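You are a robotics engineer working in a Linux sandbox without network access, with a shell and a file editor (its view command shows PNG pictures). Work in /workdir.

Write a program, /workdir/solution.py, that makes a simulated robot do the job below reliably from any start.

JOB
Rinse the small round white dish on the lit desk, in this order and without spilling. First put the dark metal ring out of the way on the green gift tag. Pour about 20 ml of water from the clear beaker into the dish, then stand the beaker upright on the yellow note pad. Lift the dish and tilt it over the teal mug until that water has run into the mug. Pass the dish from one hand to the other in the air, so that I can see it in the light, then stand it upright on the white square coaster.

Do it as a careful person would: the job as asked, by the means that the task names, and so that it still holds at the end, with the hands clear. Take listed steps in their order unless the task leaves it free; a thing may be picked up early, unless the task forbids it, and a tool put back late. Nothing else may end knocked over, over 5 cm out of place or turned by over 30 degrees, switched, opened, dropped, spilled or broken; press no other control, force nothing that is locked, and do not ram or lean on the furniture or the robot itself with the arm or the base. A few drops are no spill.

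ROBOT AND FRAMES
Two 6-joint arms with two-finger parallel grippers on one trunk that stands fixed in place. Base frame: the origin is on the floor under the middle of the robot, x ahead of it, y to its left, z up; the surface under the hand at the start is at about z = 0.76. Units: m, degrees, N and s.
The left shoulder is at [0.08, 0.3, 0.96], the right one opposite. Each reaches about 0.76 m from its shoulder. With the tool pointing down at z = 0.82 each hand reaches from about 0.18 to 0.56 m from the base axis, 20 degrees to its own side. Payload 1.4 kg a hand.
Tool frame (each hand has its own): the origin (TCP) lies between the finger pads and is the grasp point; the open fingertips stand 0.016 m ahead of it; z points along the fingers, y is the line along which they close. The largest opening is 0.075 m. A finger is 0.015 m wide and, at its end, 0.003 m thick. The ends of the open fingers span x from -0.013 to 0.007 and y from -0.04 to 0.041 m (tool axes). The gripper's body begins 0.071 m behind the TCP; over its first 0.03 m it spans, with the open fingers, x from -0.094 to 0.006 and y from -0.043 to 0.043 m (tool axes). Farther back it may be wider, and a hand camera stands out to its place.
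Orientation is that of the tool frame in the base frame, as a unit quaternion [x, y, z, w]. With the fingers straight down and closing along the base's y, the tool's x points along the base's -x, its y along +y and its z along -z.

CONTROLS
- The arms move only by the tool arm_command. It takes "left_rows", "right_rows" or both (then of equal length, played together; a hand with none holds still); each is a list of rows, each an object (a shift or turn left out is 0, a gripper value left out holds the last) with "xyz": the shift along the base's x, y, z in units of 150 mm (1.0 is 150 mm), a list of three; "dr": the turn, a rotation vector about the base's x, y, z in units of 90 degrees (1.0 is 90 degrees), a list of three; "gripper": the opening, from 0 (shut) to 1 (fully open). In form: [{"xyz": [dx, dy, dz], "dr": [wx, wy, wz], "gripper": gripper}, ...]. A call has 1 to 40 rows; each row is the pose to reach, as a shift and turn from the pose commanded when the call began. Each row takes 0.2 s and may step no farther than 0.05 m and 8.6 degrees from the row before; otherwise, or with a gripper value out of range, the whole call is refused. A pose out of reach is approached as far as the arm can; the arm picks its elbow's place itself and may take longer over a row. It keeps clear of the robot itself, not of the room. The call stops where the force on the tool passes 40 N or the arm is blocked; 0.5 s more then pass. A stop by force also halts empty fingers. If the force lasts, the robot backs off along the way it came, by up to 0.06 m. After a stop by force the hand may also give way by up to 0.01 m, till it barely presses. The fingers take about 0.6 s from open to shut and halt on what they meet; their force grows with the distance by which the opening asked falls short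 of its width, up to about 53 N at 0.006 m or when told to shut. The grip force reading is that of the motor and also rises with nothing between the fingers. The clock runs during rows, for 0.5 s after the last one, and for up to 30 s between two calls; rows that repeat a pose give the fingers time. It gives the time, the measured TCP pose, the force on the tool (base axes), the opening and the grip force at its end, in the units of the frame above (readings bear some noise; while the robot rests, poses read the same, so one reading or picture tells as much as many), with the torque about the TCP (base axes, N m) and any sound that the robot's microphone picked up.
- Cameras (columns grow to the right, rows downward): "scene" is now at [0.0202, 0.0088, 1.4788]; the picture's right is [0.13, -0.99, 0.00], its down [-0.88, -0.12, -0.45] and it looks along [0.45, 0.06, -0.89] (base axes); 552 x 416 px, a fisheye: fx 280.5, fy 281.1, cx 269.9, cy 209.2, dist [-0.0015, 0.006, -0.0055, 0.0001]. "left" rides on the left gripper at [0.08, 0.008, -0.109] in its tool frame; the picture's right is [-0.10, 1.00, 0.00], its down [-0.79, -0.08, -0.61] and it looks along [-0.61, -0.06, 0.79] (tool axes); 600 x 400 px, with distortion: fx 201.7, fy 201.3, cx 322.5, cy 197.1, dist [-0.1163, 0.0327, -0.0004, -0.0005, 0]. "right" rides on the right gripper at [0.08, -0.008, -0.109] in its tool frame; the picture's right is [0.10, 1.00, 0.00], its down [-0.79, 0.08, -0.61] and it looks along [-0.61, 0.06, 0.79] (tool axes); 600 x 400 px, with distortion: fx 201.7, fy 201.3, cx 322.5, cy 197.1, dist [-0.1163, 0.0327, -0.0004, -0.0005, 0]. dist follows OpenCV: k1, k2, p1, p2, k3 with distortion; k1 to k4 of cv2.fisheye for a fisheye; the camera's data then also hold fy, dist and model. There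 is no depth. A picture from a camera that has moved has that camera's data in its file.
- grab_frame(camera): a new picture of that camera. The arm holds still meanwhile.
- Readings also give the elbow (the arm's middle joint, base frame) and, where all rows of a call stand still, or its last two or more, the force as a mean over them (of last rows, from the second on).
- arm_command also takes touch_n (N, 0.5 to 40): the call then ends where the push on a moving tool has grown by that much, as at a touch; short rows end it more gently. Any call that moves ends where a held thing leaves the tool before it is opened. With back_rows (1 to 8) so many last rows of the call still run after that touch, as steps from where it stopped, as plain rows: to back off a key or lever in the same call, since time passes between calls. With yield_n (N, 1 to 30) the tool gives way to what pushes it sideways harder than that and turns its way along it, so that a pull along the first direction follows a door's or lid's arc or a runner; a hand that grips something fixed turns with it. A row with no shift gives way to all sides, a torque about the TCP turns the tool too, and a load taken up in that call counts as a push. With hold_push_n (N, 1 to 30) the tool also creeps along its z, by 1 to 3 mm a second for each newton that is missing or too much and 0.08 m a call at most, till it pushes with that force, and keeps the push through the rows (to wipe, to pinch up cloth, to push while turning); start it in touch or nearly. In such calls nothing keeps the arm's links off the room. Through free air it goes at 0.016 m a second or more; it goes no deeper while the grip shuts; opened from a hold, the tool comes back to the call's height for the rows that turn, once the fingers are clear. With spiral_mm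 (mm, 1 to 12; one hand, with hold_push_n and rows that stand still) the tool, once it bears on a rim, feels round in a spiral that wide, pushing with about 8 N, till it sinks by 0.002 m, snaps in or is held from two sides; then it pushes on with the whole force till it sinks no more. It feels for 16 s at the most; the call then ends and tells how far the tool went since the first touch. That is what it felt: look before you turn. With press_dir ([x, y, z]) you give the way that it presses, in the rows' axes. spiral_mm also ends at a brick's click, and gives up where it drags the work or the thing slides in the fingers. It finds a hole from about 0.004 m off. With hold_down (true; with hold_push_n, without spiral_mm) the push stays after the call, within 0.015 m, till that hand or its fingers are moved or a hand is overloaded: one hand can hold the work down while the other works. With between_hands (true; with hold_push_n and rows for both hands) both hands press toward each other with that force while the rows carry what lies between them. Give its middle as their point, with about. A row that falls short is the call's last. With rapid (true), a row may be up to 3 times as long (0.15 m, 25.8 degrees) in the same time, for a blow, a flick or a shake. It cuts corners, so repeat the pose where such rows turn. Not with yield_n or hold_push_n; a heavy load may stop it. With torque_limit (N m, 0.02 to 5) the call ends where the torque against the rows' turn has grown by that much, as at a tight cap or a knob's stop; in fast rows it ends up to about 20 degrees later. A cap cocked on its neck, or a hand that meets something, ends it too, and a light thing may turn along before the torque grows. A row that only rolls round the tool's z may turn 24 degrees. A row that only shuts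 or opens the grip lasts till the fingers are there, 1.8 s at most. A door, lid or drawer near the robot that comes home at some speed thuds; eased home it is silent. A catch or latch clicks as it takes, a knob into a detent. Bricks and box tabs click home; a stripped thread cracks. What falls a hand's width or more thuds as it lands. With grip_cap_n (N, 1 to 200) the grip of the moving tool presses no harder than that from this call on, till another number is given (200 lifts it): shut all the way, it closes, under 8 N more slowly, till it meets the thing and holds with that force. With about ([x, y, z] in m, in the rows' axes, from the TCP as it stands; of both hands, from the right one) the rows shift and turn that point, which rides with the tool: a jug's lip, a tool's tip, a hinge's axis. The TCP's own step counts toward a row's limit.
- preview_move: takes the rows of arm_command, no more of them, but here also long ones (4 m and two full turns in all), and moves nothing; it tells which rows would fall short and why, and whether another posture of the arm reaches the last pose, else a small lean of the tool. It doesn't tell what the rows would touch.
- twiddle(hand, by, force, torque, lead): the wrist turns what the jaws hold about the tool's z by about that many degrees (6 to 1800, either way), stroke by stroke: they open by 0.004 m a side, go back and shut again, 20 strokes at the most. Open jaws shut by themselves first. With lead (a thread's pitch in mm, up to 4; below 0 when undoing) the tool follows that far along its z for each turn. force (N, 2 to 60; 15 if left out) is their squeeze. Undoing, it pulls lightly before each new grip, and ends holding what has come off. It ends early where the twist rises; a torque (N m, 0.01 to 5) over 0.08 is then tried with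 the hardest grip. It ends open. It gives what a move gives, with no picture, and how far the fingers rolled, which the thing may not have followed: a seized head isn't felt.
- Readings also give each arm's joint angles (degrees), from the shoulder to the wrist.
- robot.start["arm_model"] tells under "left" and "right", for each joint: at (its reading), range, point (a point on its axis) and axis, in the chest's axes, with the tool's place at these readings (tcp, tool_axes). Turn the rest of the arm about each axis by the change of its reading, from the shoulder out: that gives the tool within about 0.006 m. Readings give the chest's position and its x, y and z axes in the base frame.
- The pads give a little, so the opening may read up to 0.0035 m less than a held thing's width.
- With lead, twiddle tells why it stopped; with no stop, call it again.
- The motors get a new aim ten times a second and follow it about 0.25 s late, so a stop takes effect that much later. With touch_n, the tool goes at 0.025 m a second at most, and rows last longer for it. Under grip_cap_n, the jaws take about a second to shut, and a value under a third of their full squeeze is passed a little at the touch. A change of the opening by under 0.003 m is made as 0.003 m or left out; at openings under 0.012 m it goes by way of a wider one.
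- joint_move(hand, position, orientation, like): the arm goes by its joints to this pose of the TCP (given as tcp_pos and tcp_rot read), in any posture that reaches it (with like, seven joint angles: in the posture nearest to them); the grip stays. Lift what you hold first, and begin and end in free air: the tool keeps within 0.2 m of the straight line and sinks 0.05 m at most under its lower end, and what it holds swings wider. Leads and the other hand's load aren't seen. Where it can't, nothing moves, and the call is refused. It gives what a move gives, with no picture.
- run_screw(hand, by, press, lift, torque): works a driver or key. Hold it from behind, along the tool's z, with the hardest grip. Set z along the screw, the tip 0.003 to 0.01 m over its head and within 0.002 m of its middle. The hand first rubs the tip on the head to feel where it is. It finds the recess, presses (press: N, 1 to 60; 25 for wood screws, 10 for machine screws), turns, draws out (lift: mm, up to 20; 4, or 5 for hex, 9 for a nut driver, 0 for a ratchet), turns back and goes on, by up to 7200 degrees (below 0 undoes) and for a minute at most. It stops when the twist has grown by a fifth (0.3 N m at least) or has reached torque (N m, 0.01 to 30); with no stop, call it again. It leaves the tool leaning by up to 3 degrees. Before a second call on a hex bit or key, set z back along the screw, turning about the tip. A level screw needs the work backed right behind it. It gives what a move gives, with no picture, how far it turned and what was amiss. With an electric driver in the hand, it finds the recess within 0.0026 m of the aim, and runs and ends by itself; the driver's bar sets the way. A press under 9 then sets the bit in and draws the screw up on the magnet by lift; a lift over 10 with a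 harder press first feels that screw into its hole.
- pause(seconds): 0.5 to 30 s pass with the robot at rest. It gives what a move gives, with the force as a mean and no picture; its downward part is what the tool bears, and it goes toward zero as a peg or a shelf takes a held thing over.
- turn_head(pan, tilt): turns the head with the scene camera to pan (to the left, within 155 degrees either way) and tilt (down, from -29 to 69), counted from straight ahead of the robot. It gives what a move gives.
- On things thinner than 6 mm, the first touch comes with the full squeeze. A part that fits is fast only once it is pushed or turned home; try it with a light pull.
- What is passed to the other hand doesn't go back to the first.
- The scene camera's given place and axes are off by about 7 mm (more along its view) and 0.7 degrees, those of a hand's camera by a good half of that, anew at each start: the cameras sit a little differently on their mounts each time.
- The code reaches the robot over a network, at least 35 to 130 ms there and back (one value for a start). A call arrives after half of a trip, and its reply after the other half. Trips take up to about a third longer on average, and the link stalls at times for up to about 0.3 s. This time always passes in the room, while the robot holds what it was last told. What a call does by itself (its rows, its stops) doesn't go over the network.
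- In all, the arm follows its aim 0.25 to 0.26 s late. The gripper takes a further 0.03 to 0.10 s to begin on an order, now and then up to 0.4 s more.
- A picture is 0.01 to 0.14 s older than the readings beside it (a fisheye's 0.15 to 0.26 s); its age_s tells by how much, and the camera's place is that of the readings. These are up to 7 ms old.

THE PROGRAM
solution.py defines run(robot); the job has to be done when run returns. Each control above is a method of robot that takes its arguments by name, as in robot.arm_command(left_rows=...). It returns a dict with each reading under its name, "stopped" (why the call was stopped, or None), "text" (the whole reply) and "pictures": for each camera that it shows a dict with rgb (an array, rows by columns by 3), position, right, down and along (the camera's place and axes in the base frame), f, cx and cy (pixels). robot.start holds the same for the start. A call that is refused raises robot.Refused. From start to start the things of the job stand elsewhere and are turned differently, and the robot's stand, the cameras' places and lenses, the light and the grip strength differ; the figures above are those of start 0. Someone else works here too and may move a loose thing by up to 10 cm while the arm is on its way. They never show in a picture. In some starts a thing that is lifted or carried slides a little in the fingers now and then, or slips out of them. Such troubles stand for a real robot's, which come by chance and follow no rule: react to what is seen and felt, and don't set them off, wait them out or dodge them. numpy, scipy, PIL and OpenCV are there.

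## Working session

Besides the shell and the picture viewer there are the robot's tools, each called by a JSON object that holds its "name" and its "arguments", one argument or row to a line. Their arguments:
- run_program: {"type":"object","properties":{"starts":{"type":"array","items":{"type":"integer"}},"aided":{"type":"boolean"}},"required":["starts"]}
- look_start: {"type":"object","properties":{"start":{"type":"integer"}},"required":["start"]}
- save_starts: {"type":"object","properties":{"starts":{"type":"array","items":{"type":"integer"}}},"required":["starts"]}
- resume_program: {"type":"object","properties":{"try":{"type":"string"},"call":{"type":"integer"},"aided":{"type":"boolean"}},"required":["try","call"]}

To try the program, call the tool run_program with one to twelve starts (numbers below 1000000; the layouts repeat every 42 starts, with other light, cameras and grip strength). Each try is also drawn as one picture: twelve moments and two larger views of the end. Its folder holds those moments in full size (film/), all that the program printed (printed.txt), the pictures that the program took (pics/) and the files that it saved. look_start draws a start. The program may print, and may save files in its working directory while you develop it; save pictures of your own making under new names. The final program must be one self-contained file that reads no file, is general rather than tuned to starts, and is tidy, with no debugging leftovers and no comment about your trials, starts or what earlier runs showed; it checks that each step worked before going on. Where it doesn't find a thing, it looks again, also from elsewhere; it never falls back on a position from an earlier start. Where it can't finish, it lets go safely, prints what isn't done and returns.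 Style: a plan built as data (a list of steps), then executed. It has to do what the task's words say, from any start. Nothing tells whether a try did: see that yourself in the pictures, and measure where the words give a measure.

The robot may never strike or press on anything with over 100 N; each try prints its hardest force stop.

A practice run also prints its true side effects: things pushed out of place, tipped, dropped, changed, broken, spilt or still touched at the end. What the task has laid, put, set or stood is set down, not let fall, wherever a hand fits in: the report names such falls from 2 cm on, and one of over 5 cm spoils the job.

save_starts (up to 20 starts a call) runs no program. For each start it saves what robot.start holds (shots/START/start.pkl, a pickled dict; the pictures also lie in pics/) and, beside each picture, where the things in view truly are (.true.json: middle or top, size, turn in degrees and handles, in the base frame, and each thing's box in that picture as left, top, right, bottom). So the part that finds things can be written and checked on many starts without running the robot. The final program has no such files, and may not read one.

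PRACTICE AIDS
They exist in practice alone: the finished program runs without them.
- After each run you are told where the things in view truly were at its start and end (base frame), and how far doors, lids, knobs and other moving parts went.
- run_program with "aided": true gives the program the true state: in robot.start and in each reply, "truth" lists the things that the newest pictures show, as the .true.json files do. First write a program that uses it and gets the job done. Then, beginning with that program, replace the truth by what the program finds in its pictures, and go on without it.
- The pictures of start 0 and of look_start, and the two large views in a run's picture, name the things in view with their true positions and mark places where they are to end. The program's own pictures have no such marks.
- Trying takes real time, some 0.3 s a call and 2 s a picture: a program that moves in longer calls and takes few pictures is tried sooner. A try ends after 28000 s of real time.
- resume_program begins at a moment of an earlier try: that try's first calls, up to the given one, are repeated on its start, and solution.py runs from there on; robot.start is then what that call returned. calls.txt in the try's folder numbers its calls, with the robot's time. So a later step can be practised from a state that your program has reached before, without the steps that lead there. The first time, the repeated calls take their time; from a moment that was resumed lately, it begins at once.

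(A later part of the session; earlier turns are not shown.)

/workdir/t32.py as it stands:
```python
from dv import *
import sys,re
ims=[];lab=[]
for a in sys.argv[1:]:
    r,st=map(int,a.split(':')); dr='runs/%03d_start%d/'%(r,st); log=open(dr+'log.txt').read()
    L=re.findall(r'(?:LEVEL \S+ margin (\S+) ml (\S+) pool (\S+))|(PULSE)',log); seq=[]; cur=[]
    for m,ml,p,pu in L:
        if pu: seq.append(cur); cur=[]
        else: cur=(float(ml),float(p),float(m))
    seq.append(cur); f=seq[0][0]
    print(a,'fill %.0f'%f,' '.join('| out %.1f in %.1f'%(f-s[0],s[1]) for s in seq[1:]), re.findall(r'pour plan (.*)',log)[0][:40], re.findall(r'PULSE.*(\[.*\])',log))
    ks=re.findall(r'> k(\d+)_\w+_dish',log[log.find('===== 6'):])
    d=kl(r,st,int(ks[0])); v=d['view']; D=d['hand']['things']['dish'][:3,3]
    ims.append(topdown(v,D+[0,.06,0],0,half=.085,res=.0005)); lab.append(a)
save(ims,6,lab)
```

{"name": "run_program", "arguments": {
  "starts": [170,174,185,187,191,193,195,196,197,173]
}}

```text
start 170: the program ran to its end; ended at 244 s after 133 calls; force stops 0; side effects: none; picture: runs/044_start170/film.png
truly, at the start (base frame, m): napkin ring middle [0.47, 0.03, 0.773], turned -90.0 degrees; gift tag middle [0.575, 0.047, 0.761], turned -19.0 degrees; water beaker middle [0.47, 0.17, 0.815], turned -90.0 degrees; pin dish middle [0.47, 0.03, 0.773], turned -90.0 degrees; note pad middle [0.565, 0.165, 0.766], turned -90.0 degrees; mug middle [0.52, -0.139, 0.807], turned 113.0 degrees; blank coaster middle [0.681, -0.097, 0.762], turned 6.0 degrees; bookplate middle [0.55, -0.4, 0.761], turned -94.0 degrees; copy paper stack middle [0.587, 0.36, 0.776], turned -90.0 degrees; stapler head middle [0.518, -0.54, 0.808], turned to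 -0.0 degrees (shut 0.0, open 12.0); desk light switch middle [0.638, -0.158, 0.866], slid to 0.012 (shut 0.0, open 0.012); stapler middle [0.52, -0.54, 0.78], turned -90.0 degrees; desk top drawer middle [0.597, 0.223, 0.663], slid to 0.0 (shut 0.0, open 0.368); printer test page button middle [0.68, 0.465, 0.912], slid to -0.0 (shut 0.0, open 0.002); printer power button middle [0.68, 0.495, 0.912], slid to -0.0 (shut 0.0, open 0.002); printer middle [0.661, 0.36, 0.834], turned -90.0 degrees
truly, at the end (base frame, m): napkin ring middle [0.58, 0.047, 0.77], turned -76.0 degrees; gift tag middle [0.575, 0.047, 0.761], turned -19.0 degrees; water beaker middle [0.568, 0.165, 0.827], turned -73.0 degrees; pin dish middle [0.682, -0.097, 0.777], turned -20.0 degrees; note pad middle [0.565, 0.165, 0.766], turned -90.0 degrees; mug middle [0.52, -0.139, 0.807], turned 113.0 degrees; blank coaster middle [0.681, -0.097, 0.762], turned 6.0 degrees; stapler head middle [0.518, -0.54, 0.808], turned to -0.0 degrees (shut 0.0, open 12.0); bookplate middle [0.55, -0.4, 0.761], turned -94.0 degrees; stapler middle [0.52, -0.54, 0.78], turned -90.0 degrees; copy paper stack middle [0.587, 0.36, 0.776], turned -90.0 degrees; hole punch lever middle [0.537, -0.67, 0.883], turned to -0.0 degrees (shut 0.0, open 32.0); printer test page button middle [0.68, 0.465, 0.912], slid to -0.0 (shut 0.0, open 0.002); printer power button middle [0.68, 0.495, 0.912], slid to -0.0 (shut 0.0, open 0.002); desk light switch middle [0.638, -0.158, 0.866], slid to 0.012 (shut 0.0, open 0.012); hole punch ram middle [0.56, -0.67, 0.797], slid to -0.0 (shut 0.0, open 0.016)
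truly, parts that move: stapler head turns from 0 (shut) to 12 (open) degrees: -0 at the start, -0 to -0 on the way, -0 at the end; desk light switch slides from 0 (shut) to 12 (open) mm: 12 at the start, 12 to 12 on the way, 12 at the end; desk top drawer slides from 0 (shut) to 368 (open) mm: 0 at the start, 0 to 0 on the way, 0 at the end; printer test page button slides from 0 (shut) to 2 (open) mm: -0 at the start, -0 to -0 on the way, -0 at the end; printer power button slides from 0 (shut) to 2 (open) mm: -0 at the start, -0 to -0 on the way, -0 at the end; hole punch lever turns from 0 (shut) to 32 (open) degrees: -0 at the start, -0 to -0 on the way, -0 at the end; desk middle drawer slides from 0 (shut) to 368 (open) mm: 0 at the start, 0 to 0 on the way, 0 at the end; hole punch ram slides from 0 (shut) to 16 (open) mm: -0 at the start, -0 to -0 on the way, -0 at the end

start 174: the program ran to its end; ended at 247 s after 133 calls; force stops 0; side effects: none; picture: runs/044_start174/film.png
truly, at the start (base frame, m): napkin ring middle [0.47, -0.07, 0.773], turned -90.0 degrees; gift tag middle [0.681, -0.003, 0.761], turned 167.0 degrees; water beaker middle [0.47, 0.07, 0.815], turned -90.0 degrees; pin dish middle [0.47, -0.07, 0.773], turned -90.0 degrees; note pad middle [0.565, 0.065, 0.766], turned -90.0 degrees; mug middle [0.519, -0.262, 0.807], turned 166.0 degrees; blank coaster middle [0.673, -0.135, 0.762], turned 130.0 degrees; copy paper stack middle [0.587, 0.26, 0.776], turned -90.0 degrees; desk light switch middle [0.638, -0.258, 0.866], slid to 0.012 (shut 0.0, open 0.012); bookplate middle [0.55, -0.5, 0.761], turned -94.0 degrees; folded glasses middle [0.48, 0.56, 0.781], turned -140.0 degrees; computer power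 button middle [0.538, 0.6, 0.874], slid to -0.0 (shut 0.0, open 0.002); desk top drawer middle [0.597, 0.123, 0.663], slid to 0.0 (shut 0.0, open 0.368); printer middle [0.661, 0.26, 0.834], turned -90.0 degrees; stapler head middle [0.518, -0.64, 0.808], turned to -0.0 degrees (shut 0.0, open 12.0); stapler middle [0.52, -0.64, 0.78], turned -90.0 degrees
truly, at the end (base frame, m): napkin ring middle [0.684, -0.003, 0.77], turned -88.0 degrees; gift tag middle [0.681, -0.003, 0.761], turned 167.0 degrees; water beaker middle [0.566, 0.067, 0.827], turned -119.0 degrees; pin dish middle [0.664, -0.122, 0.777], turned 14.0 degrees; note pad middle [0.565, 0.065, 0.766], turned -90.0 degrees; mug middle [0.519, -0.262, 0.807], turned 166.0 degrees; blank coaster middle [0.673, -0.135, 0.762], turned 130.0 degrees; bookplate middle [0.55, -0.5, 0.761], turned -94.0 degrees; copy paper stack middle [0.587, 0.26, 0.776], turned -90.0 degrees; stapler head middle [0.518, -0.64, 0.808], turned to -0.0 degrees (shut 0.0, open 12.0); printer test page button middle [0.68, 0.365, 0.912], slid to -0.0 (shut 0.0, open 0.002); stapler middle [0.52, -0.64, 0.78], turned -90.0 degrees
truly, parts that move: desk light switch slides from 0 (shut) to 12 (open) mm: 12 at the start, 12 to 12 on the way, 12 at the end; computer power button slides from 0 (shut) to 2 (open) mm: -0 at the start, -0 to -0 on the way, -0 at the end; desk top drawer slides from 0 (shut) to 368 (open) mm: 0 at the start, 0 to 0 on the way, 0 at the end; stapler head turns from 0 (shut) to 12 (open) degrees: -0 at the start, -0 to -0 on the way, -0 at the end; desk middle drawer slides from 0 (shut) to 368 (open) mm: 0 at the start, 0 to 0 on the way, 0 at the end; printer test page button slides from 0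 (shut) to 2 (open) mm: -0 at the start, -0 to -0 on the way, -0 at the end; printer power button slides from 0 (shut) to 2 (open) mm: -0 at the start, -0 to -0 on the way, -0 at the end; printer toner lid turns from 0 (shut) to 80 (open) degrees: -0 at the start, -0 to -0 on the way, -0 at the end

start 185: the program ran to its end; ended at 235 s after 128 calls; force stops 0; side effects: none; picture: runs/044_start185/film.png
truly, at the start (base frame, m): napkin ring middle [0.47, -0.07, 0.773], turned -90.0 degrees; gift tag middle [0.605, -0.063, 0.761], turned 16.0 degrees; water beaker middle [0.47, 0.07, 0.815], turned -90.0 degrees; pin dish middle [0.47, -0.07, 0.773], turned -90.0 degrees; note pad middle [0.565, 0.065, 0.766], turned -90.0 degrees; mug middle [0.478, -0.254, 0.807], turned 9.0 degrees; blank coaster middle [0.622, -0.193, 0.762], turned -20.0 degrees; copy paper stack middle [0.587, 0.26, 0.776], turned -90.0 degrees; desk light switch middle [0.638, -0.258, 0.866], slid to 0.012 (shut 0.0, open 0.012); bookplate middle [0.55, -0.5, 0.761], turned -94.0 degrees; printer test page button middle [0.68, 0.365, 0.912], slid to -0.0 (shut 0.0, open 0.002); folded glasses middle [0.48, 0.56, 0.781], turned -140.0 degrees; printer power button middle [0.68, 0.395, 0.912], slid to -0.0 (shut 0.0, open 0.002); computer power button middle [0.538, 0.6, 0.874], slid to -0.0 (shut 0.0, open 0.002); desk top drawer middle [0.597, 0.123, 0.663], slid to 0.0 (shut 0.0, open 0.368); printer middle [0.661, 0.26, 0.834], turned -90.0 degrees
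truly, at the end (base frame, m): napkin ring middle [0.609, -0.062, 0.77], turned -91.0 degrees; gift tag middle [0.605, -0.063, 0.761], turned 16.0 degrees; water beaker middle [0.566, 0.066, 0.827], turned -78.0 degrees; pin dish middle [0.621, -0.195, 0.777], turned 177.0 degrees; note pad middle [0.565, 0.065, 0.766], turned -90.0 degrees; mug middle [0.478, -0.254, 0.807], turned 9.0 degrees; blank coaster middle [0.622, -0.193, 0.762], turned -20.0 degrees; bookplate middle [0.55, -0.5, 0.761], turned -94.0 degrees; copy paper stack middle [0.587, 0.26, 0.776], turned -90.0 degrees; desk light switch middle [0.638, -0.258, 0.866], slid to 0.012 (shut 0.0, open 0.012); stapler head middle [0.518, -0.64, 0.808], turned to -0.0 degrees (shut 0.0, open 12.0); printer test page button middle [0.68, 0.365, 0.912], slid to -0.0 (shut 0.0, open 0.002); printer power button middle [0.68, 0.395, 0.912], slid to -0.0 (shut 0.0, open 0.002); stapler middle [0.52, -0.64, 0.78], turned -90.0 degrees
truly, parts that move: desk light switch slides from 0 (shut) to 12 (open) mm: 12 at the start, 12 to 12 on the way, 12 at the end; printer test page button slides from 0 (shut) to 2 (open) mm: -0 at the start, -0 to -0 on the way, -0 at the end; printer power button slides from 0 (shut) to 2 (open) mm: -0 at the start, -0 to -0 on the way, -0 at the end; computer power button slides from 0 (shut) to 2 (open) mm: -0 at the start, -0 to -0 on the way, -0 at the end; desk top drawer slides from 0 (shut) to 368 (open) mm: 0 at the start, 0 to 0 on the way, 0 at the end; stapler head turns from 0 (shut) to 12 (open) degrees: -0 at the start, -0 to -0 on the way, -0 at the end; desk middle drawer slides from 0 (shut) to 368 (open) mm: 0 at the start, 0 to 0 on the way, 0 at the end; printer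 toner lid turns from 0 (shut) to 80 (open) degrees: -0 at the start, -0 to -0 on the way, -0 at the end

start 187: the program ran to its end; ended at 249 s after 140 calls; force stops 0; side effects: none; picture: runs/044_start187/film.png
truly, at the start (base frame, m): napkin ring middle [0.47, -0.02, 0.773], turned -90.0 degrees; gift tag middle [0.593, -0.014, 0.761], turned 99.0 degrees; water beaker middle [0.436, 0.085, 0.815], turned 101.0 degrees; pin dish middle [0.47, -0.02, 0.773], turned -90.0 degrees; note pad middle [0.565, 0.115, 0.766], turned -90.0 degrees; mug middle [0.447, -0.177, 0.807], turned 128.0 degrees; blank coaster middle [0.711, 0.002, 0.762], turned -66.0 degrees; copy paper stack middle [0.587, 0.31, 0.776], turned -90.0 degrees; bookplate middle [0.55, -0.45, 0.761], turned -94.0 degrees; desk light switch middle [0.638, -0.208, 0.866], slid to 0.012 (shut 0.0, open 0.012); printer test page button middle [0.68, 0.415, 0.912], slid to -0.0 (shut 0.0, open 0.002); printer power button middle [0.68, 0.445, 0.912], slid to -0.0 (shut 0.0, open 0.002); stapler head middle [0.518, -0.59, 0.808], turned to -0.0 degrees (shut 0.0, open 12.0); desk top drawer middle [0.597, 0.173, 0.663], slid to 0.0 (shut 0.0, open 0.368); stapler middle [0.52, -0.59, 0.78], turned -90.0 degrees; folded glasses middle [0.48, 0.61, 0.781], turned -140.0 degrees
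truly, at the end (base frame, m): napkin ring middle [0.596, -0.012, 0.77], turned -95.0 degrees; gift tag middle [0.593, -0.014, 0.761], turned 99.0 degrees; water beaker middle [0.569, 0.115, 0.827], turned 107.0 degrees; pin dish middle [0.699, -0.003, 0.777], turned 164.0 degrees; note pad middle [0.565, 0.115, 0.766], turned -90.0 degrees; mug middle [0.447, -0.177, 0.807], turned 128.0 degrees; blank coaster middle [0.711, 0.002, 0.762], turned -66.0 degrees; bookplate middle [0.55, -0.45, 0.761], turned -94.0 degrees; stapler head middle [0.518, -0.59, 0.808], turned to -0.0 degrees (shut 0.0, open 12.0); copy paper stack middle [0.587, 0.31, 0.776], turned -90.0 degrees; stapler middle [0.52, -0.59, 0.78], turned -90.0 degrees; printer test page button middle [0.68, 0.415, 0.912], slid to -0.0 (shut 0.0, open 0.002); desk light switch middle [0.638, -0.208, 0.866], slid to 0.012 (shut 0.0, open 0.012); printer power button middle [0.68, 0.445, 0.912], slid to -0.0 (shut 0.0, open 0.002); hole punch lever middle [0.537, -0.72, 0.883], turned to -0.0 degrees (shut 0.0, open 32.0)
truly, parts that move: desk light switch slides from 0 (shut) to 12 (open) mm: 12 at the start, 12 to 12 on the way, 12 at the end; printer test page button slides from 0 (shut) to 2 (open) mm: -0 at the start, -0 to -0 on the way, -0 at the end; printer power button slides from 0 (shut) to 2 (open) mm: -0 at the start, -0 to -0 on the way, -0 at the end; stapler head turns from 0 (shut) to 12 (open) degrees: -0 at the start, -0 to -0 on the way, -0 at the end; desk top drawer slides from 0 (shut) to 368 (open) mm: 0 at the start, 0 to 0 on the way, 0 at the end; computer power button slides from 0 (shut) to 2 (open) mm: -0 at the start, -0 to -0 on the way, -0 at the end; hole punch lever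 turns from 0 (shut) to 32 (open) degrees: -0 at the start, -0 to -0 on the way, -0 at the end; desk middle drawer slides from 0 (shut) to 368 (open) mm: 0 at the start, 0 to 0 on the way, 0 at the end

start 191: the program ran to its end; ended at 264 s after 143 calls; force stops 0; side effects: none; picture: runs/044_start191/film.png
truly, at the start (base frame, m): napkin ring middle [0.42, 0.03, 0.773], turned -90.0 degrees; gift tag middle [0.644, 0.113, 0.761], turned 42.0 degrees; water beaker middle [0.369, 0.132, 0.815], turned -89.0 degrees; pin dish middle [0.42, 0.03, 0.773], turned -90.0 degrees; note pad middle [0.533, 0.121, 0.766], turned -123.0 degrees; mug middle [0.402, -0.151, 0.807], turned 140.0 degrees; blank coaster middle [0.667, -0.041, 0.762], turned 126.0 degrees; bookplate middle [0.5, -0.4, 0.761], turned -94.0 degrees; copy paper stack middle [0.537, 0.36, 0.776], turned -90.0 degrees; desk light switch middle [0.588, -0.158, 0.866], slid to 0.012 (shut 0.0, open 0.012); stapler head middle [0.468, -0.54, 0.808], turned to -0.0 degrees (shut 0.0, open 12.0); stapler middle [0.47, -0.54, 0.78], turned -90.0 degrees; printer test page button middle [0.63, 0.465, 0.912], slid to -0.0 (shut 0.0, open 0.002); desk top drawer middle [0.547, 0.223, 0.663], slid to 0.0 (shut 0.0, open 0.368); printer power button middle [0.63, 0.495, 0.912], slid to -0.0 (shut 0.0, open 0.002); printer middle [0.611, 0.36, 0.834], turned -90.0 degrees
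truly, at the end (base frame, m): napkin ring middle [0.646, 0.113, 0.77], turned -112.0 degrees; gift tag middle [0.644, 0.113, 0.761], turned 42.0 degrees; water beaker middle [0.534, 0.119, 0.827], turned -53.0 degrees; pin dish middle [0.666, -0.042, 0.777], turned 143.0 degrees; note pad middle [0.533, 0.121, 0.766], turned -123.0 degrees; mug middle [0.402, -0.151, 0.807], turned 141.0 degrees; blank coaster middle [0.667, -0.041, 0.762], turned 126.0 degrees; stapler head middle [0.468, -0.54, 0.808], turned to -0.0 degrees (shut 0.0, open 12.0); bookplate middle [0.5, -0.4, 0.761], turned -94.0 degrees; copy paper stack middle [0.537, 0.36, 0.776], turned -90.0 degrees; stapler middle [0.47, -0.54, 0.78], turned -90.0 degrees; printer test page button middle [0.63, 0.465, 0.912], slid to -0.0 (shut 0.0, open 0.002); printer power button middle [0.63, 0.495, 0.912], slid to -0.0 (shut 0.0, open 0.002); hole punch lever middle [0.487, -0.67, 0.883], turned to -0.0 degrees (shut 0.0, open 32.0); hole punch ram middle [0.51, -0.67, 0.797], slid to -0.0 (shut 0.0, open 0.016); hole punch middle [0.5, -0.67, 0.791], turned -90.0 degrees
truly, parts that move: desk light switch slides from 0 (shut) to 12 (open) mm: 12 at the start, 12 to 12 on the way, 12 at the end; stapler head turns from 0 (shut) to 12 (open) degrees: -0 at the start, -0 to -0 on the way, -0 at the end; printer test page button slides from 0 (shut) to 2 (open) mm: -0 at the start, -0 to -0 on the way, -0 at the end; desk top drawer slides from 0 (shut) to 368 (open) mm: 0 at the start, 0 to 0 on the way, 0 at the end; printer power button slides from 0 (shut) to 2 (open) mm: -0 at the start, -0 to -0 on the way, -0 at the end; hole punch lever turns from 0 (shut) to 32 (open) degrees: -0 at the start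, -0 to -0 on the way, -0 at the end; hole punch ram slides from 0 (shut) to 16 (open) mm: -0 at the start, -0 to -0 on the way, -0 at the end; desk middle drawer slides from 0 (shut) to 368 (open) mm: 0 at the start, 0 to 0 on the way, 0 at the end
Setback in 'pour 20 ml into the dish': the beaker is not where it was.

start 193: the program ran to its end; ended at 282 s after 136 calls; force stops 0; side effects: none; picture: runs/044_start193/film.png
truly, at the start (base frame, m): napkin ring middle [0.42, 0.03, 0.773], turned -90.0 degrees; gift tag middle [0.663, 0.099, 0.761], turned -13.0 degrees; water beaker middle [0.397, 0.131, 0.815], turned 9.0 degrees; pin dish middle [0.42, 0.03, 0.773], turned -90.0 degrees; note pad middle [0.517, 0.11, 0.766], turned 98.0 degrees; mug middle [0.479, -0.11, 0.807], turned -10.0 degrees; blank coaster middle [0.629, -0.019, 0.762], turned 155.0 degrees; copy paper stack middle [0.537, 0.36, 0.776], turned -90.0 degrees; bookplate middle [0.5, -0.4, 0.761], turned -94.0 degrees; desk light switch middle [0.588, -0.158, 0.866], slid to 0.012 (shut 0.0, open 0.012); stapler head middle [0.468, -0.54, 0.808], turned to -0.0 degrees (shut 0.0, open 12.0); stapler middle [0.47, -0.54, 0.78], turned -90.0 degrees; desk top drawer middle [0.547, 0.223, 0.663], slid to 0.0 (shut 0.0, open 0.368); printer test page button middle [0.63, 0.465, 0.912], slid to -0.0 (shut 0.0, open 0.002); printer power button middle [0.63, 0.495, 0.912], slid to -0.0 (shut 0.0, open 0.002); printer middle [0.611, 0.36, 0.834], turned -90.0 degrees
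truly, at the end (base frame, m): napkin ring middle [0.669, 0.099, 0.77], turned -134.0 degrees; gift tag middle [0.663, 0.099, 0.761], turned -13.0 degrees; water beaker middle [0.521, 0.11, 0.827], turned 39.0 degrees; pin dish middle [0.634, -0.041, 0.777], turned 35.0 degrees; note pad middle [0.517, 0.11, 0.766], turned 98.0 degrees; mug middle [0.516, -0.048, 0.807], turned -5.0 degrees; blank coaster middle [0.629, -0.019, 0.762], turned 155.0 degrees; bookplate middle [0.5, -0.4, 0.761], turned -94.0 degrees; stapler head middle [0.468, -0.54, 0.808], turned to -0.0 degrees (shut 0.0, open 12.0); copy paper stack middle [0.537, 0.36, 0.776], turned -90.0 degrees; stapler middle [0.47, -0.54, 0.78], turned -90.0 degrees; printer test page button middle [0.63, 0.465, 0.912], slid to -0.0 (shut 0.0, open 0.002); printer power button middle [0.63, 0.495, 0.912], slid to -0.0 (shut 0.0, open 0.002); desk light switch middle [0.588, -0.158, 0.866], slid to 0.012 (shut 0.0, open 0.012); hole punch lever middle [0.487, -0.67, 0.883], turned to -0.0 degrees (shut 0.0, open 32.0); hole punch ram middle [0.51, -0.67, 0.797], slid to -0.0 (shut 0.0, open 0.016)
truly, parts that move: desk light switch slides from 0 (shut) to 12 (open) mm: 12 at the start, 12 to 12 on the way, 12 at the end; stapler head turns from 0 (shut) to 12 (open) degrees: -0 at the start, -0 to -0 on the way, -0 at the end; desk top drawer slides from 0 (shut) to 368 (open) mm: 0 at the start, 0 to 0 on the way, 0 at the end; printer test page button slides from 0 (shut) to 2 (open) mm: -0 at the start, -0 to -0 on the way, -0 at the end; printer power button slides from 0 (shut) to 2 (open) mm: -0 at the start, -0 to -0 on the way, -0 at the end; hole punch lever turns from 0 (shut) to 32 (open) degrees: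 -0 at the start, -0 to -0 on the way, -0 at the end; hole punch ram slides from 0 (shut) to 16 (open) mm: -0 at the start, -0 to -0 on the way, -0 at the end; desk middle drawer slides from 0 (shut) to 368 (open) mm: 0 at the start, 0 to 0 on the way, 0 at the end

start 195: the program ran to its end; ended at 250 s after 137 calls; force stops 0; side effects: none; picture: runs/044_start195/film.png
truly, at the start (base frame, m): napkin ring middle [0.42, -0.02, 0.773], turned -90.0 degrees; gift tag middle [0.545, -0.009, 0.761], turned 120.0 degrees; water beaker middle [0.409, 0.076, 0.815], turned -8.0 degrees; pin dish middle [0.42, -0.02, 0.773], turned -90.0 degrees; note pad middle [0.532, 0.088, 0.766], turned 81.0 degrees; mug middle [0.515, -0.155, 0.807], turned -146.0 degrees; blank coaster middle [0.657, -0.031, 0.762], turned 174.0 degrees; copy paper stack middle [0.537, 0.31, 0.776], turned -90.0 degrees; desk light switch middle [0.588, -0.208, 0.866], slid to 0.012 (shut 0.0, open 0.012); bookplate middle [0.5, -0.45, 0.761], turned -94.0 degrees; printer test page button middle [0.63, 0.415, 0.912], slid to -0.0 (shut 0.0, open 0.002); printer power button middle [0.63, 0.445, 0.912], slid to -0.0 (shut 0.0, open 0.002); desk top drawer middle [0.547, 0.173, 0.663], slid to 0.0 (shut 0.0, open 0.368); printer middle [0.611, 0.31, 0.834], turned -90.0 degrees; stapler head middle [0.468, -0.59, 0.808], turned to -0.0 degrees (shut 0.0, open 12.0); stapler middle [0.47, -0.59, 0.78], turned -90.0 degrees
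truly, at the end (base frame, m): napkin ring middle [0.547, -0.007, 0.77], turned -126.0 degrees; gift tag middle [0.545, -0.009, 0.761], turned 120.0 degrees; water beaker middle [0.535, 0.089, 0.827], turned 26.0 degrees; pin dish middle [0.655, -0.033, 0.777], turned -173.0 degrees; note pad middle [0.532, 0.088, 0.766], turned 81.0 degrees; mug middle [0.515, -0.155, 0.807], turned -146.0 degrees; blank coaster middle [0.656, -0.032, 0.762], turned 174.0 degrees; bookplate middle [0.5, -0.45, 0.761], turned -94.0 degrees; stapler head middle [0.468, -0.59, 0.808], turned to -0.0 degrees (shut 0.0, open 12.0); copy paper stack middle [0.537, 0.31, 0.776], turned -90.0 degrees; stapler middle [0.47, -0.59, 0.78], turned -90.0 degrees; printer test page button middle [0.63, 0.415, 0.912], slid to -0.0 (shut 0.0, open 0.002); printer power button middle [0.63, 0.445, 0.912], slid to -0.0 (shut 0.0, open 0.002); hole punch lever middle [0.487, -0.72, 0.883], turned to -0.0 degrees (shut 0.0, open 32.0); printer middle [0.611, 0.31, 0.834], turned -90.0 degrees; hole punch ram middle [0.51, -0.72, 0.797], slid to -0.0 (shut 0.0, open 0.016)
truly, parts that move: desk light switch slides from 0 (shut) to 12 (open) mm: 12 at the start, 12 to 12 on the way, 12 at the end; printer test page button slides from 0 (shut) to 2 (open) mm: -0 at the start, -0 to -0 on the way, -0 at the end; printer power button slides from 0 (shut) to 2 (open) mm: -0 at the start, -0 to -0 on the way, -0 at the end; desk top drawer slides from 0 (shut) to 368 (open) mm: 0 at the start, 0 to 0 on the way, 0 at the end; stapler head turns from 0 (shut) to 12 (open) degrees: -0 at the start, -0 to -0 on the way, -0 at the end; hole punch lever turns from 0 (shut) to 32 (open) degrees: -0 at the start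, -0 to -0 on the way, -0 at the end; hole punch ram slides from 0 (shut) to 16 (open) mm: -0 at the start, -0 to -0 on the way, -0 at the end; desk middle drawer slides from 0 (shut) to 368 (open) mm: 0 at the start, 0 to 0 on the way, 0 at the end

start 196: the program ran to its end; ended at 247 s after 130 calls; force stops 0; side effects: none; picture: runs/044_start196/film.png
truly, at the start (base frame, m): napkin ring middle [0.42, -0.02, 0.773], turned -90.0 degrees; gift tag middle [0.635, 0.076, 0.761], turned 44.0 degrees; water beaker middle [0.42, 0.12, 0.815], turned -90.0 degrees; pin dish middle [0.42, -0.02, 0.773], turned -90.0 degrees; note pad middle [0.515, 0.115, 0.766], turned -90.0 degrees; mug middle [0.482, -0.165, 0.807], turned 144.0 degrees; blank coaster middle [0.61, -0.09, 0.762], turned -96.0 degrees; copy paper stack middle [0.537, 0.31, 0.776], turned -90.0 degrees; bookplate middle [0.5, -0.45, 0.761], turned -94.0 degrees; printer test page button middle [0.63, 0.415, 0.912], slid to -0.0 (shut 0.0, open 0.002); printer power button middle [0.63, 0.445, 0.912], slid to -0.0 (shut 0.0, open 0.002); desk top drawer middle [0.547, 0.173, 0.663], slid to 0.0 (shut 0.0, open 0.368); printer middle [0.611, 0.31, 0.834], turned -90.0 degrees; stapler head middle [0.468, -0.59, 0.808], turned to -0.0 degrees (shut 0.0, open 12.0); stapler middle [0.47, -0.59, 0.78], turned -90.0 degrees; folded glasses middle [0.43, 0.61, 0.781], turned -140.0 degrees
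truly, at the end (base frame, m): napkin ring middle [0.637, 0.066, 0.77], turned -51.0 degrees; gift tag middle [0.635, 0.076, 0.761], turned 44.0 degrees; water beaker middle [0.517, 0.117, 0.827], turned -44.0 degrees; pin dish middle [0.61, -0.09, 0.777], turned -20.0 degrees; note pad middle [0.515, 0.115, 0.766], turned -90.0 degrees; mug middle [0.482, -0.165, 0.807], turned 144.0 degrees; blank coaster middle [0.61, -0.09, 0.762], turned -96.0 degrees; bookplate middle [0.5, -0.45, 0.761], turned -94.0 degrees; stapler head middle [0.468, -0.59, 0.808], turned to -0.0 degrees (shut 0.0, open 12.0); copy paper stack middle [0.537, 0.31, 0.776], turned -90.0 degrees; stapler middle [0.47, -0.59, 0.78], turned -90.0 degrees; printer test page button middle [0.63, 0.415, 0.912], slid to -0.0 (shut 0.0, open 0.002); printer power button middle [0.63, 0.445, 0.912], slid to -0.0 (shut 0.0, open 0.002); desk light switch middle [0.588, -0.208, 0.866], slid to 0.012 (shut 0.0, open 0.012); hole punch lever middle [0.487, -0.72, 0.883], turned to -0.0 degrees (shut 0.0, open 32.0); printer middle [0.611, 0.31, 0.834], turned -90.0 degrees
truly, parts that move: printer test page button slides from 0 (shut) to 2 (open) mm: -0 at the start, -0 to -0 on the way, -0 at the end; printer power button slides from 0 (shut) to 2 (open) mm: -0 at the start, -0 to -0 on the way, -0 at the end; desk top drawer slides from 0 (shut) to 368 (open) mm: 0 at the start, 0 to 0 on the way, 0 at the end; stapler head turns from 0 (shut) to 12 (open) degrees: -0 at the start, -0 to -0 on the way, -0 at the end; desk middle drawer slides from 0 (shut) to 368 (open) mm: 0 at the start, 0 to 0 on the way, 0 at the end; hole punch ram slides from 0 (shut) to 16 (open) mm: -0 at the start, -0 to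 -0 on the way, -0 at the end; desk light switch slides from 0 (shut) to 12 (open) mm: 12 at the start, 12 to 12 on the way, 12 at the end; hole punch lever turns from 0 (shut) to 32 (open) degrees: -0 at the start, -0 to -0 on the way, -0 at the end

start 197: the program ran to its end; ended at 236 s after 134 calls; force stops 0; side effects: none; picture: runs/044_start197/film.png
truly, at the start (base frame, m): napkin ring middle [0.52, -0.02, 0.773], turned -90.0 degrees; gift tag middle [0.645, 0.004, 0.761], turned 160.0 degrees; water beaker middle [0.52, 0.12, 0.815], turned -90.0 degrees; pin dish middle [0.52, -0.02, 0.773], turned -90.0 degrees; note pad middle [0.615, 0.115, 0.766], turned -90.0 degrees; mug middle [0.56, -0.195, 0.807], turned 50.0 degrees; blank coaster middle [0.738, -0.076, 0.762], turned -180.0 degrees; copy paper stack middle [0.637, 0.31, 0.776], turned -90.0 degrees; bookplate middle [0.6, -0.45, 0.761], turned -94.0 degrees; desk light switch middle [0.688, -0.208, 0.866], slid to 0.012 (shut 0.0, open 0.012); stapler head middle [0.568, -0.59, 0.808], turned to -0.0 degrees (shut 0.0, open 12.0); printer test page button middle [0.73, 0.415, 0.912], slid to -0.0 (shut 0.0, open 0.002); desk top drawer middle [0.647, 0.173, 0.663], slid to 0.0 (shut 0.0, open 0.368); folded glasses middle [0.53, 0.61, 0.781], turned -140.0 degrees; stapler middle [0.57, -0.59, 0.78], turned -90.0 degrees; printer power button middle [0.73, 0.445, 0.912], slid to -0.0 (shut 0.0, open 0.002)
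truly, at the end (base frame, m): napkin ring middle [0.65, 0.006, 0.77], turned -76.0 degrees; gift tag middle [0.645, 0.004, 0.761], turned 159.0 degrees; water beaker middle [0.616, 0.117, 0.827], turned -83.0 degrees; pin dish middle [0.735, -0.075, 0.777], turned 152.0 degrees; note pad middle [0.615, 0.115, 0.766], turned -90.0 degrees; mug middle [0.56, -0.195, 0.807], turned 50.0 degrees; blank coaster middle [0.737, -0.076, 0.762], turned 180.0 degrees; bookplate middle [0.6, -0.45, 0.761], turned -94.0 degrees; stapler head middle [0.568, -0.59, 0.808], turned to -0.0 degrees (shut 0.0, open 12.0); folded glasses middle [0.53, 0.61, 0.781], turned -140.0 degrees; copy paper stack middle [0.637, 0.31, 0.776], turned -90.0 degrees; stapler middle [0.57, -0.59, 0.78], turned -90.0 degrees
truly, parts that move: desk light switch slides from 0 (shut) to 12 (open) mm: 12 at the start, 12 to 12 on the way, 12 at the end; stapler head turns from 0 (shut) to 12 (open) degrees: -0 at the start, -0 to -0 on the way, -0 at the end; printer test page button slides from 0 (shut) to 2 (open) mm: -0 at the start, -0 to -0 on the way, -0 at the end; desk top drawer slides from 0 (shut) to 368 (open) mm: 0 at the start, 0 to 0 on the way, 0 at the end; printer power button slides from 0 (shut) to 2 (open) mm: -0 at the start, -0 to -0 on the way, -0 at the end; computer power button slides from 0 (shut) to 2 (open) mm: -0 at the start, -0 to -0 on the way, -0 at the end; desk middle drawer slides from 0 (shut) to 368 (open) mm: 0 at the start, 0 to 0 on the way, 0 at the end; printer toner lid turns from 0 (shut) to 80 (open) degrees: -0 at the start, -0 to -0 on the way, -0 at the end

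start 173: the program ran to its end; ended at 252 s after 133 calls; force stops 0; side effects: none; picture: runs/044_start173/film.png
truly, at the start (base frame, m): napkin ring middle [0.42, 0.03, 0.773], turned -90.0 degrees; gift tag middle [0.638, 0.092, 0.761], turned -115.0 degrees; water beaker middle [0.42, 0.134, 0.815], turned -99.0 degrees; pin dish middle [0.42, 0.03, 0.773], turned -90.0 degrees; note pad middle [0.535, 0.081, 0.766], turned 1.0 degrees; mug middle [0.481, -0.133, 0.807], turned 132.0 degrees; blank coaster middle [0.612, -0.062, 0.762], turned -179.0 degrees; copy paper stack middle [0.537, 0.36, 0.776], turned -90.0 degrees; bookplate middle [0.5, -0.4, 0.761], turned -94.0 degrees; desk light switch middle [0.588, -0.158, 0.866], slid to 0.012 (shut 0.0, open 0.012); stapler head middle [0.468, -0.54, 0.808], turned to -0.0 degrees (shut 0.0, open 12.0); stapler middle [0.47, -0.54, 0.78], turned -90.0 degrees; desk top drawer middle [0.547, 0.223, 0.663], slid to 0.0 (shut 0.0, open 0.368); printer test page button middle [0.63, 0.465, 0.912], slid to -0.0 (shut 0.0, open 0.002); printer power button middle [0.63, 0.495, 0.912], slid to -0.0 (shut 0.0, open 0.002); printer middle [0.611, 0.36, 0.834], turned -90.0 degrees
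truly, at the end (base frame, m): napkin ring middle [0.643, 0.091, 0.77], turned -113.0 degrees; gift tag middle [0.638, 0.092, 0.761], turned -115.0 degrees; water beaker middle [0.538, 0.08, 0.827], turned -62.0 degrees; pin dish middle [0.614, -0.061, 0.777], turned -41.0 degrees; note pad middle [0.535, 0.081, 0.766], turned 1.0 degrees; mug middle [0.481, -0.133, 0.807], turned 132.0 degrees; blank coaster middle [0.612, -0.062, 0.762], turned -179.0 degrees; stapler head middle [0.468, -0.54, 0.808], turned to -0.0 degrees (shut 0.0, open 12.0); bookplate middle [0.5, -0.4, 0.761], turned -94.0 degrees; copy paper stack middle [0.537, 0.36, 0.776], turned -90.0 degrees; stapler middle [0.47, -0.54, 0.78], turned -90.0 degrees; printer test page button middle [0.63, 0.465, 0.912], slid to -0.0 (shut 0.0, open 0.002); hole punch lever middle [0.487, -0.67, 0.883], turned to -0.0 degrees (shut 0.0, open 32.0); printer power button middle [0.63, 0.495, 0.912], slid to -0.0 (shut 0.0, open 0.002); hole punch ram middle [0.51, -0.67, 0.797], slid to -0.0 (shut 0.0, open 0.016); hole punch middle [0.5, -0.67, 0.791], turned -90.0 degrees
truly, parts that move: desk light switch slides from 0 (shut) to 12 (open) mm: 12 at the start, 12 to 12 on the way, 12 at the end; stapler head turns from 0 (shut) to 12 (open) degrees: -0 at the start, -0 to -0 on the way, -0 at the end; desk top drawer slides from 0 (shut) to 368 (open) mm: 0 at the start, 0 to 0 on the way, 0 at the end; printer test page button slides from 0 (shut) to 2 (open) mm: -0 at the start, -0 to -0 on the way, -0 at the end; printer power button slides from 0 (shut) to 2 (open) mm: -0 at the start, -0 to -0 on the way, -0 at the end; hole punch lever turns from 0 (shut) to 32 (open) degrees: -0 at the start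, -0 to -0 on the way, -0 at the end; hole punch ram slides from 0 (shut) to 16 (open) mm: -0 at the start, -0 to -0 on the way, -0 at the end; desk middle drawer slides from 0 (shut) to 368 (open) mm: 0 at the start, 0 to 0 on the way, 0 at the end
```

```bash
cd /workdir; grep -E "SETBACK|MOVED|SHORT|!!|RESYNC|^hidden|^moved|^emptying" runs/044_*/log.txt | cut -c1-220; python t32.py $(ls runs | grep ^044_start | sed 's/044_start/44:/'); grep -n -B22 -A6 SETBACK runs/044_start191/log.txt | cut -c1-200
```

```text
runs/044_start170/log.txt:emptying (np.float64(87.8760893311814), np.int64(20), np.float64(77.64047698442087)) 47.640476984420864
runs/044_start173/log.txt:emptying (np.float64(-31.080092714985533), np.int64(-20), np.float64(-27.58173438327008)) 47.41826561672992
runs/044_start174/log.txt:emptying (np.float64(88.12016075077852), np.int64(0), np.float64(77.8211106401271)) 47.8211106401271
runs/044_start185/log.txt:emptying (np.float64(-132.2377987451972), np.int64(-20), np.float64(-136.87433001918612)) -61.87433001918611
runs/044_start187/log.txt:emptying (np.float64(-144.48596551574153), np.int64(-20), np.float64(-122.44211930203089)) -32.44211930203089
runs/044_start191/log.txt:SETBACK pour 20 ml into the dish the beaker is not where it was
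runs/044_start191/log.txt:emptying (np.float64(-140.55041463386246), np.int64(-20), np.float64(-116.62514107315943)) -56.62514107315942
runs/044_start193/log.txt:MOVED mug
runs/044_start193/log.txt:emptying (np.float64(89.14434336839335), np.int64(20), np.float64(98.62900220092249)) 38.62900220092249
runs/044_start193/log.txt:hidden coaster 
runs/044_start195/log.txt:emptying (np.float64(-118.34666957310155), np.int64(-20), np.float64(-138.31098812707796)) -63.31098812707798
runs/044_start196/log.txt:emptying (np.float64(-35.04506495042778), np.int64(-20), np.float64(-18.649760669363047)) 56.35023933063695
runs/044_start197/log.txt:emptying (np.float64(-123.33578298150522), np.int64(-40), np.float64(-142.21153841697637)) -52.21153841697637
44:170 fill 154 | out 17.8 in 17.5 left -60.0 49.99999999999999 ['[5.2 5.7 6.3 6.8 7.3]']
44:173 fill 121 | out 20.0 in 17.5 left -70.0 50.0 ['[5.2 5.7 6.3 6.8 7.3]']
44:174 fill 141 | out 2.7 in 17.5 right 80.0 -50.0 ['[5.2 5.7 6.2 6.8 7.3]']
44:185 fill 125 | out 17.9 in 17.0 left -50.0 50.0 ['[5.2 5.7 6.2 6.8 7.3]']
44:187 fill 116 | out 17.3 in 16.5 | out 21.5 in 21.1 left -59.99999999999999 49.9999999999999 ['[5.2 5.7 6.3 6.8 7.3]', '[3.9 4.1]']
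44:191 fill 144 | out 17.8 in 17.0 left -59.99999999999999 50.0 ['[5.2 5.7 6.2 6.8 7.3]']
44:193 fill 141 | out 21.1 in 21.7 left -50.00000000000001 50.0 ['[5.2 5.7 6.2 6.8 7.3]']
44:195 fill 156 | out 16.5 in 16.0 | out 19.9 in 20.1 left -60.0 50.00000000000001 ['[5.2 5.7 6.3 6.8 7.3]', '[4.3 4.5]']
44:196 fill 142 | out 18.8 in 18.0 left -50.0 50.00000000000001 ['[5.2 5.7 6.2 6.8 7.3]']
44:197 fill 130 | out 16.9 in 18.0 left -59.99999999999999 50.0 ['[5.2 5.7 6.2 6.8 7.3]']
164-plan beaker left 38 0.065 2.51 0.03 0.52 -48.75390915316656
165-plan beaker left 24 0.065 1.17 0.30 0.52 -58.75390915316656
166-plan beaker left 20 0.075 0.97 0.30 0.52 -58.75390915316656
167-plan beaker right 28 0.055 1.88 0.66 0.88 55.468485699301084
168-plan beaker right 28 0.065 1.11 0.43 0.88 55.468485699301084
169-plan beaker right 33 0.055 2.21 0.41 0.89 55.468485699301084
170-plan beaker right 33 0.065 1.71 0.30 0.88 55.468485699301084
171-plan beaker right 38 0.065 2.28 0.09 0.82 55.468485699301084
172-plan beaker right 24 0.065 0.72 0.66 0.87 55.468485699301084
173-plan beaker right 20 0.075 0.47 0.66 0.92 55.468485699301084
174-path left free 0.034
175-drive left 92.0 to [0.3166 0.2065 0.845 ] off [-2.2  1.3 -3. ] [-0.   0.7 -0.1] bias [-0.13 -0.02 -0.25  0.19 -0.19  0.03] gap 0.075
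176-look left turn [ 0.64 -0.11 -0.14] sd [0.14 0.12 0.19] doubt 0.6 True
177-  > k024_left_beaker
178-spot left beaker score 0.67 off [ 0.4 -0.6 -1.9] sd [0.4 0.5 0.2]
179-drive left 94.4 to [0.3323 0.1809 0.83  ] off [-1.5  0.2 -2.4] [-0.2  0.7  0.1] bias [-0.08 -0.32 -0.29  0.24 -0.12 -0.13] gap 0.075
180-look left turn [ 0.2  -0.05  0.13] sd [0.14 0.12 0.21] doubt 0.6 True
181-  > k025_left_beaker
182-spot left beaker score 0.47 off [-2.9  2.9 -4.3] sd [0.4 0.4 0.2]
183-look left turn [ 0.05  0.02 -0.08] sd [0.13 0.14 0.23] doubt 0.6 True
184-  > k026_left_beaker
185-spot left beaker score 0.45 off [-3.   3.  -4.3] sd [0.4 0.4 0.2]
186:SETBACK pour 20 ml into the dish the beaker is not where it was
187-grip left 0.075 -> 0.075 0.0 [0.3312 0.1812 0.8276] [-1.9, 0.4, 1.9]
188-drive left 100.5 to [0.2873 0.254  0.8476] off [1.8 0.9 2.3] [ 0.5 -0.5 -0.1] bias [-0.13  0.03 -0.12 -0.01 -0.31  0.  ] gap 0.075
189-path left free 0.027
190-drive left 104.9 to [0.29 0.37 0.97] off [-0.3  0.3  1.1] [-0.1 -0.5 -0.2] bias [ 0.06  0.29 -0.24  0.09 -0.01  0.17] gap 0.075
191-desk [ 0.3404 -0.1947  0.0118] fit 0.66 [-0.9096  1.0439 -0.2944]
192-survey mug score 0.81  [ 0.4068 -0.1599  0.76  ] [-1.  0.]
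```

```bash
cd /workdir; grep -nE "LEVEL|PULSE|POURED|gauge" runs/044_start174/log.txt; sed -n 1,200p src/p5*.py | sed -n '/^def millilitres/,$p' | head -190
```

```text
203:  > k031_gauge
207:LEVEL 50.4 margin 0.13 ml 140.7 pool 0.0
215:  > k035_gauge
219:LEVEL 50.6 margin 0.26 ml 141.3 pool 0.0
227:PULSE brim 61.6 tilt now 55.2 [5.2 5.7 6.2 6.8 7.3]
237:  > k041_gauge
241:LEVEL 49.7 margin 0.21 ml 138.6 pool 17.5
242:POURED 17.5 trim 0.1
def millilitres(level):
    return 1e6 * np.pi * bore((level + GLASS_FLOOR) / 2) ** 2 * (level - GLASS_FLOOR)


def pool_radius(z):
    return 0.029 + (z - 0.017) / 1.08
```

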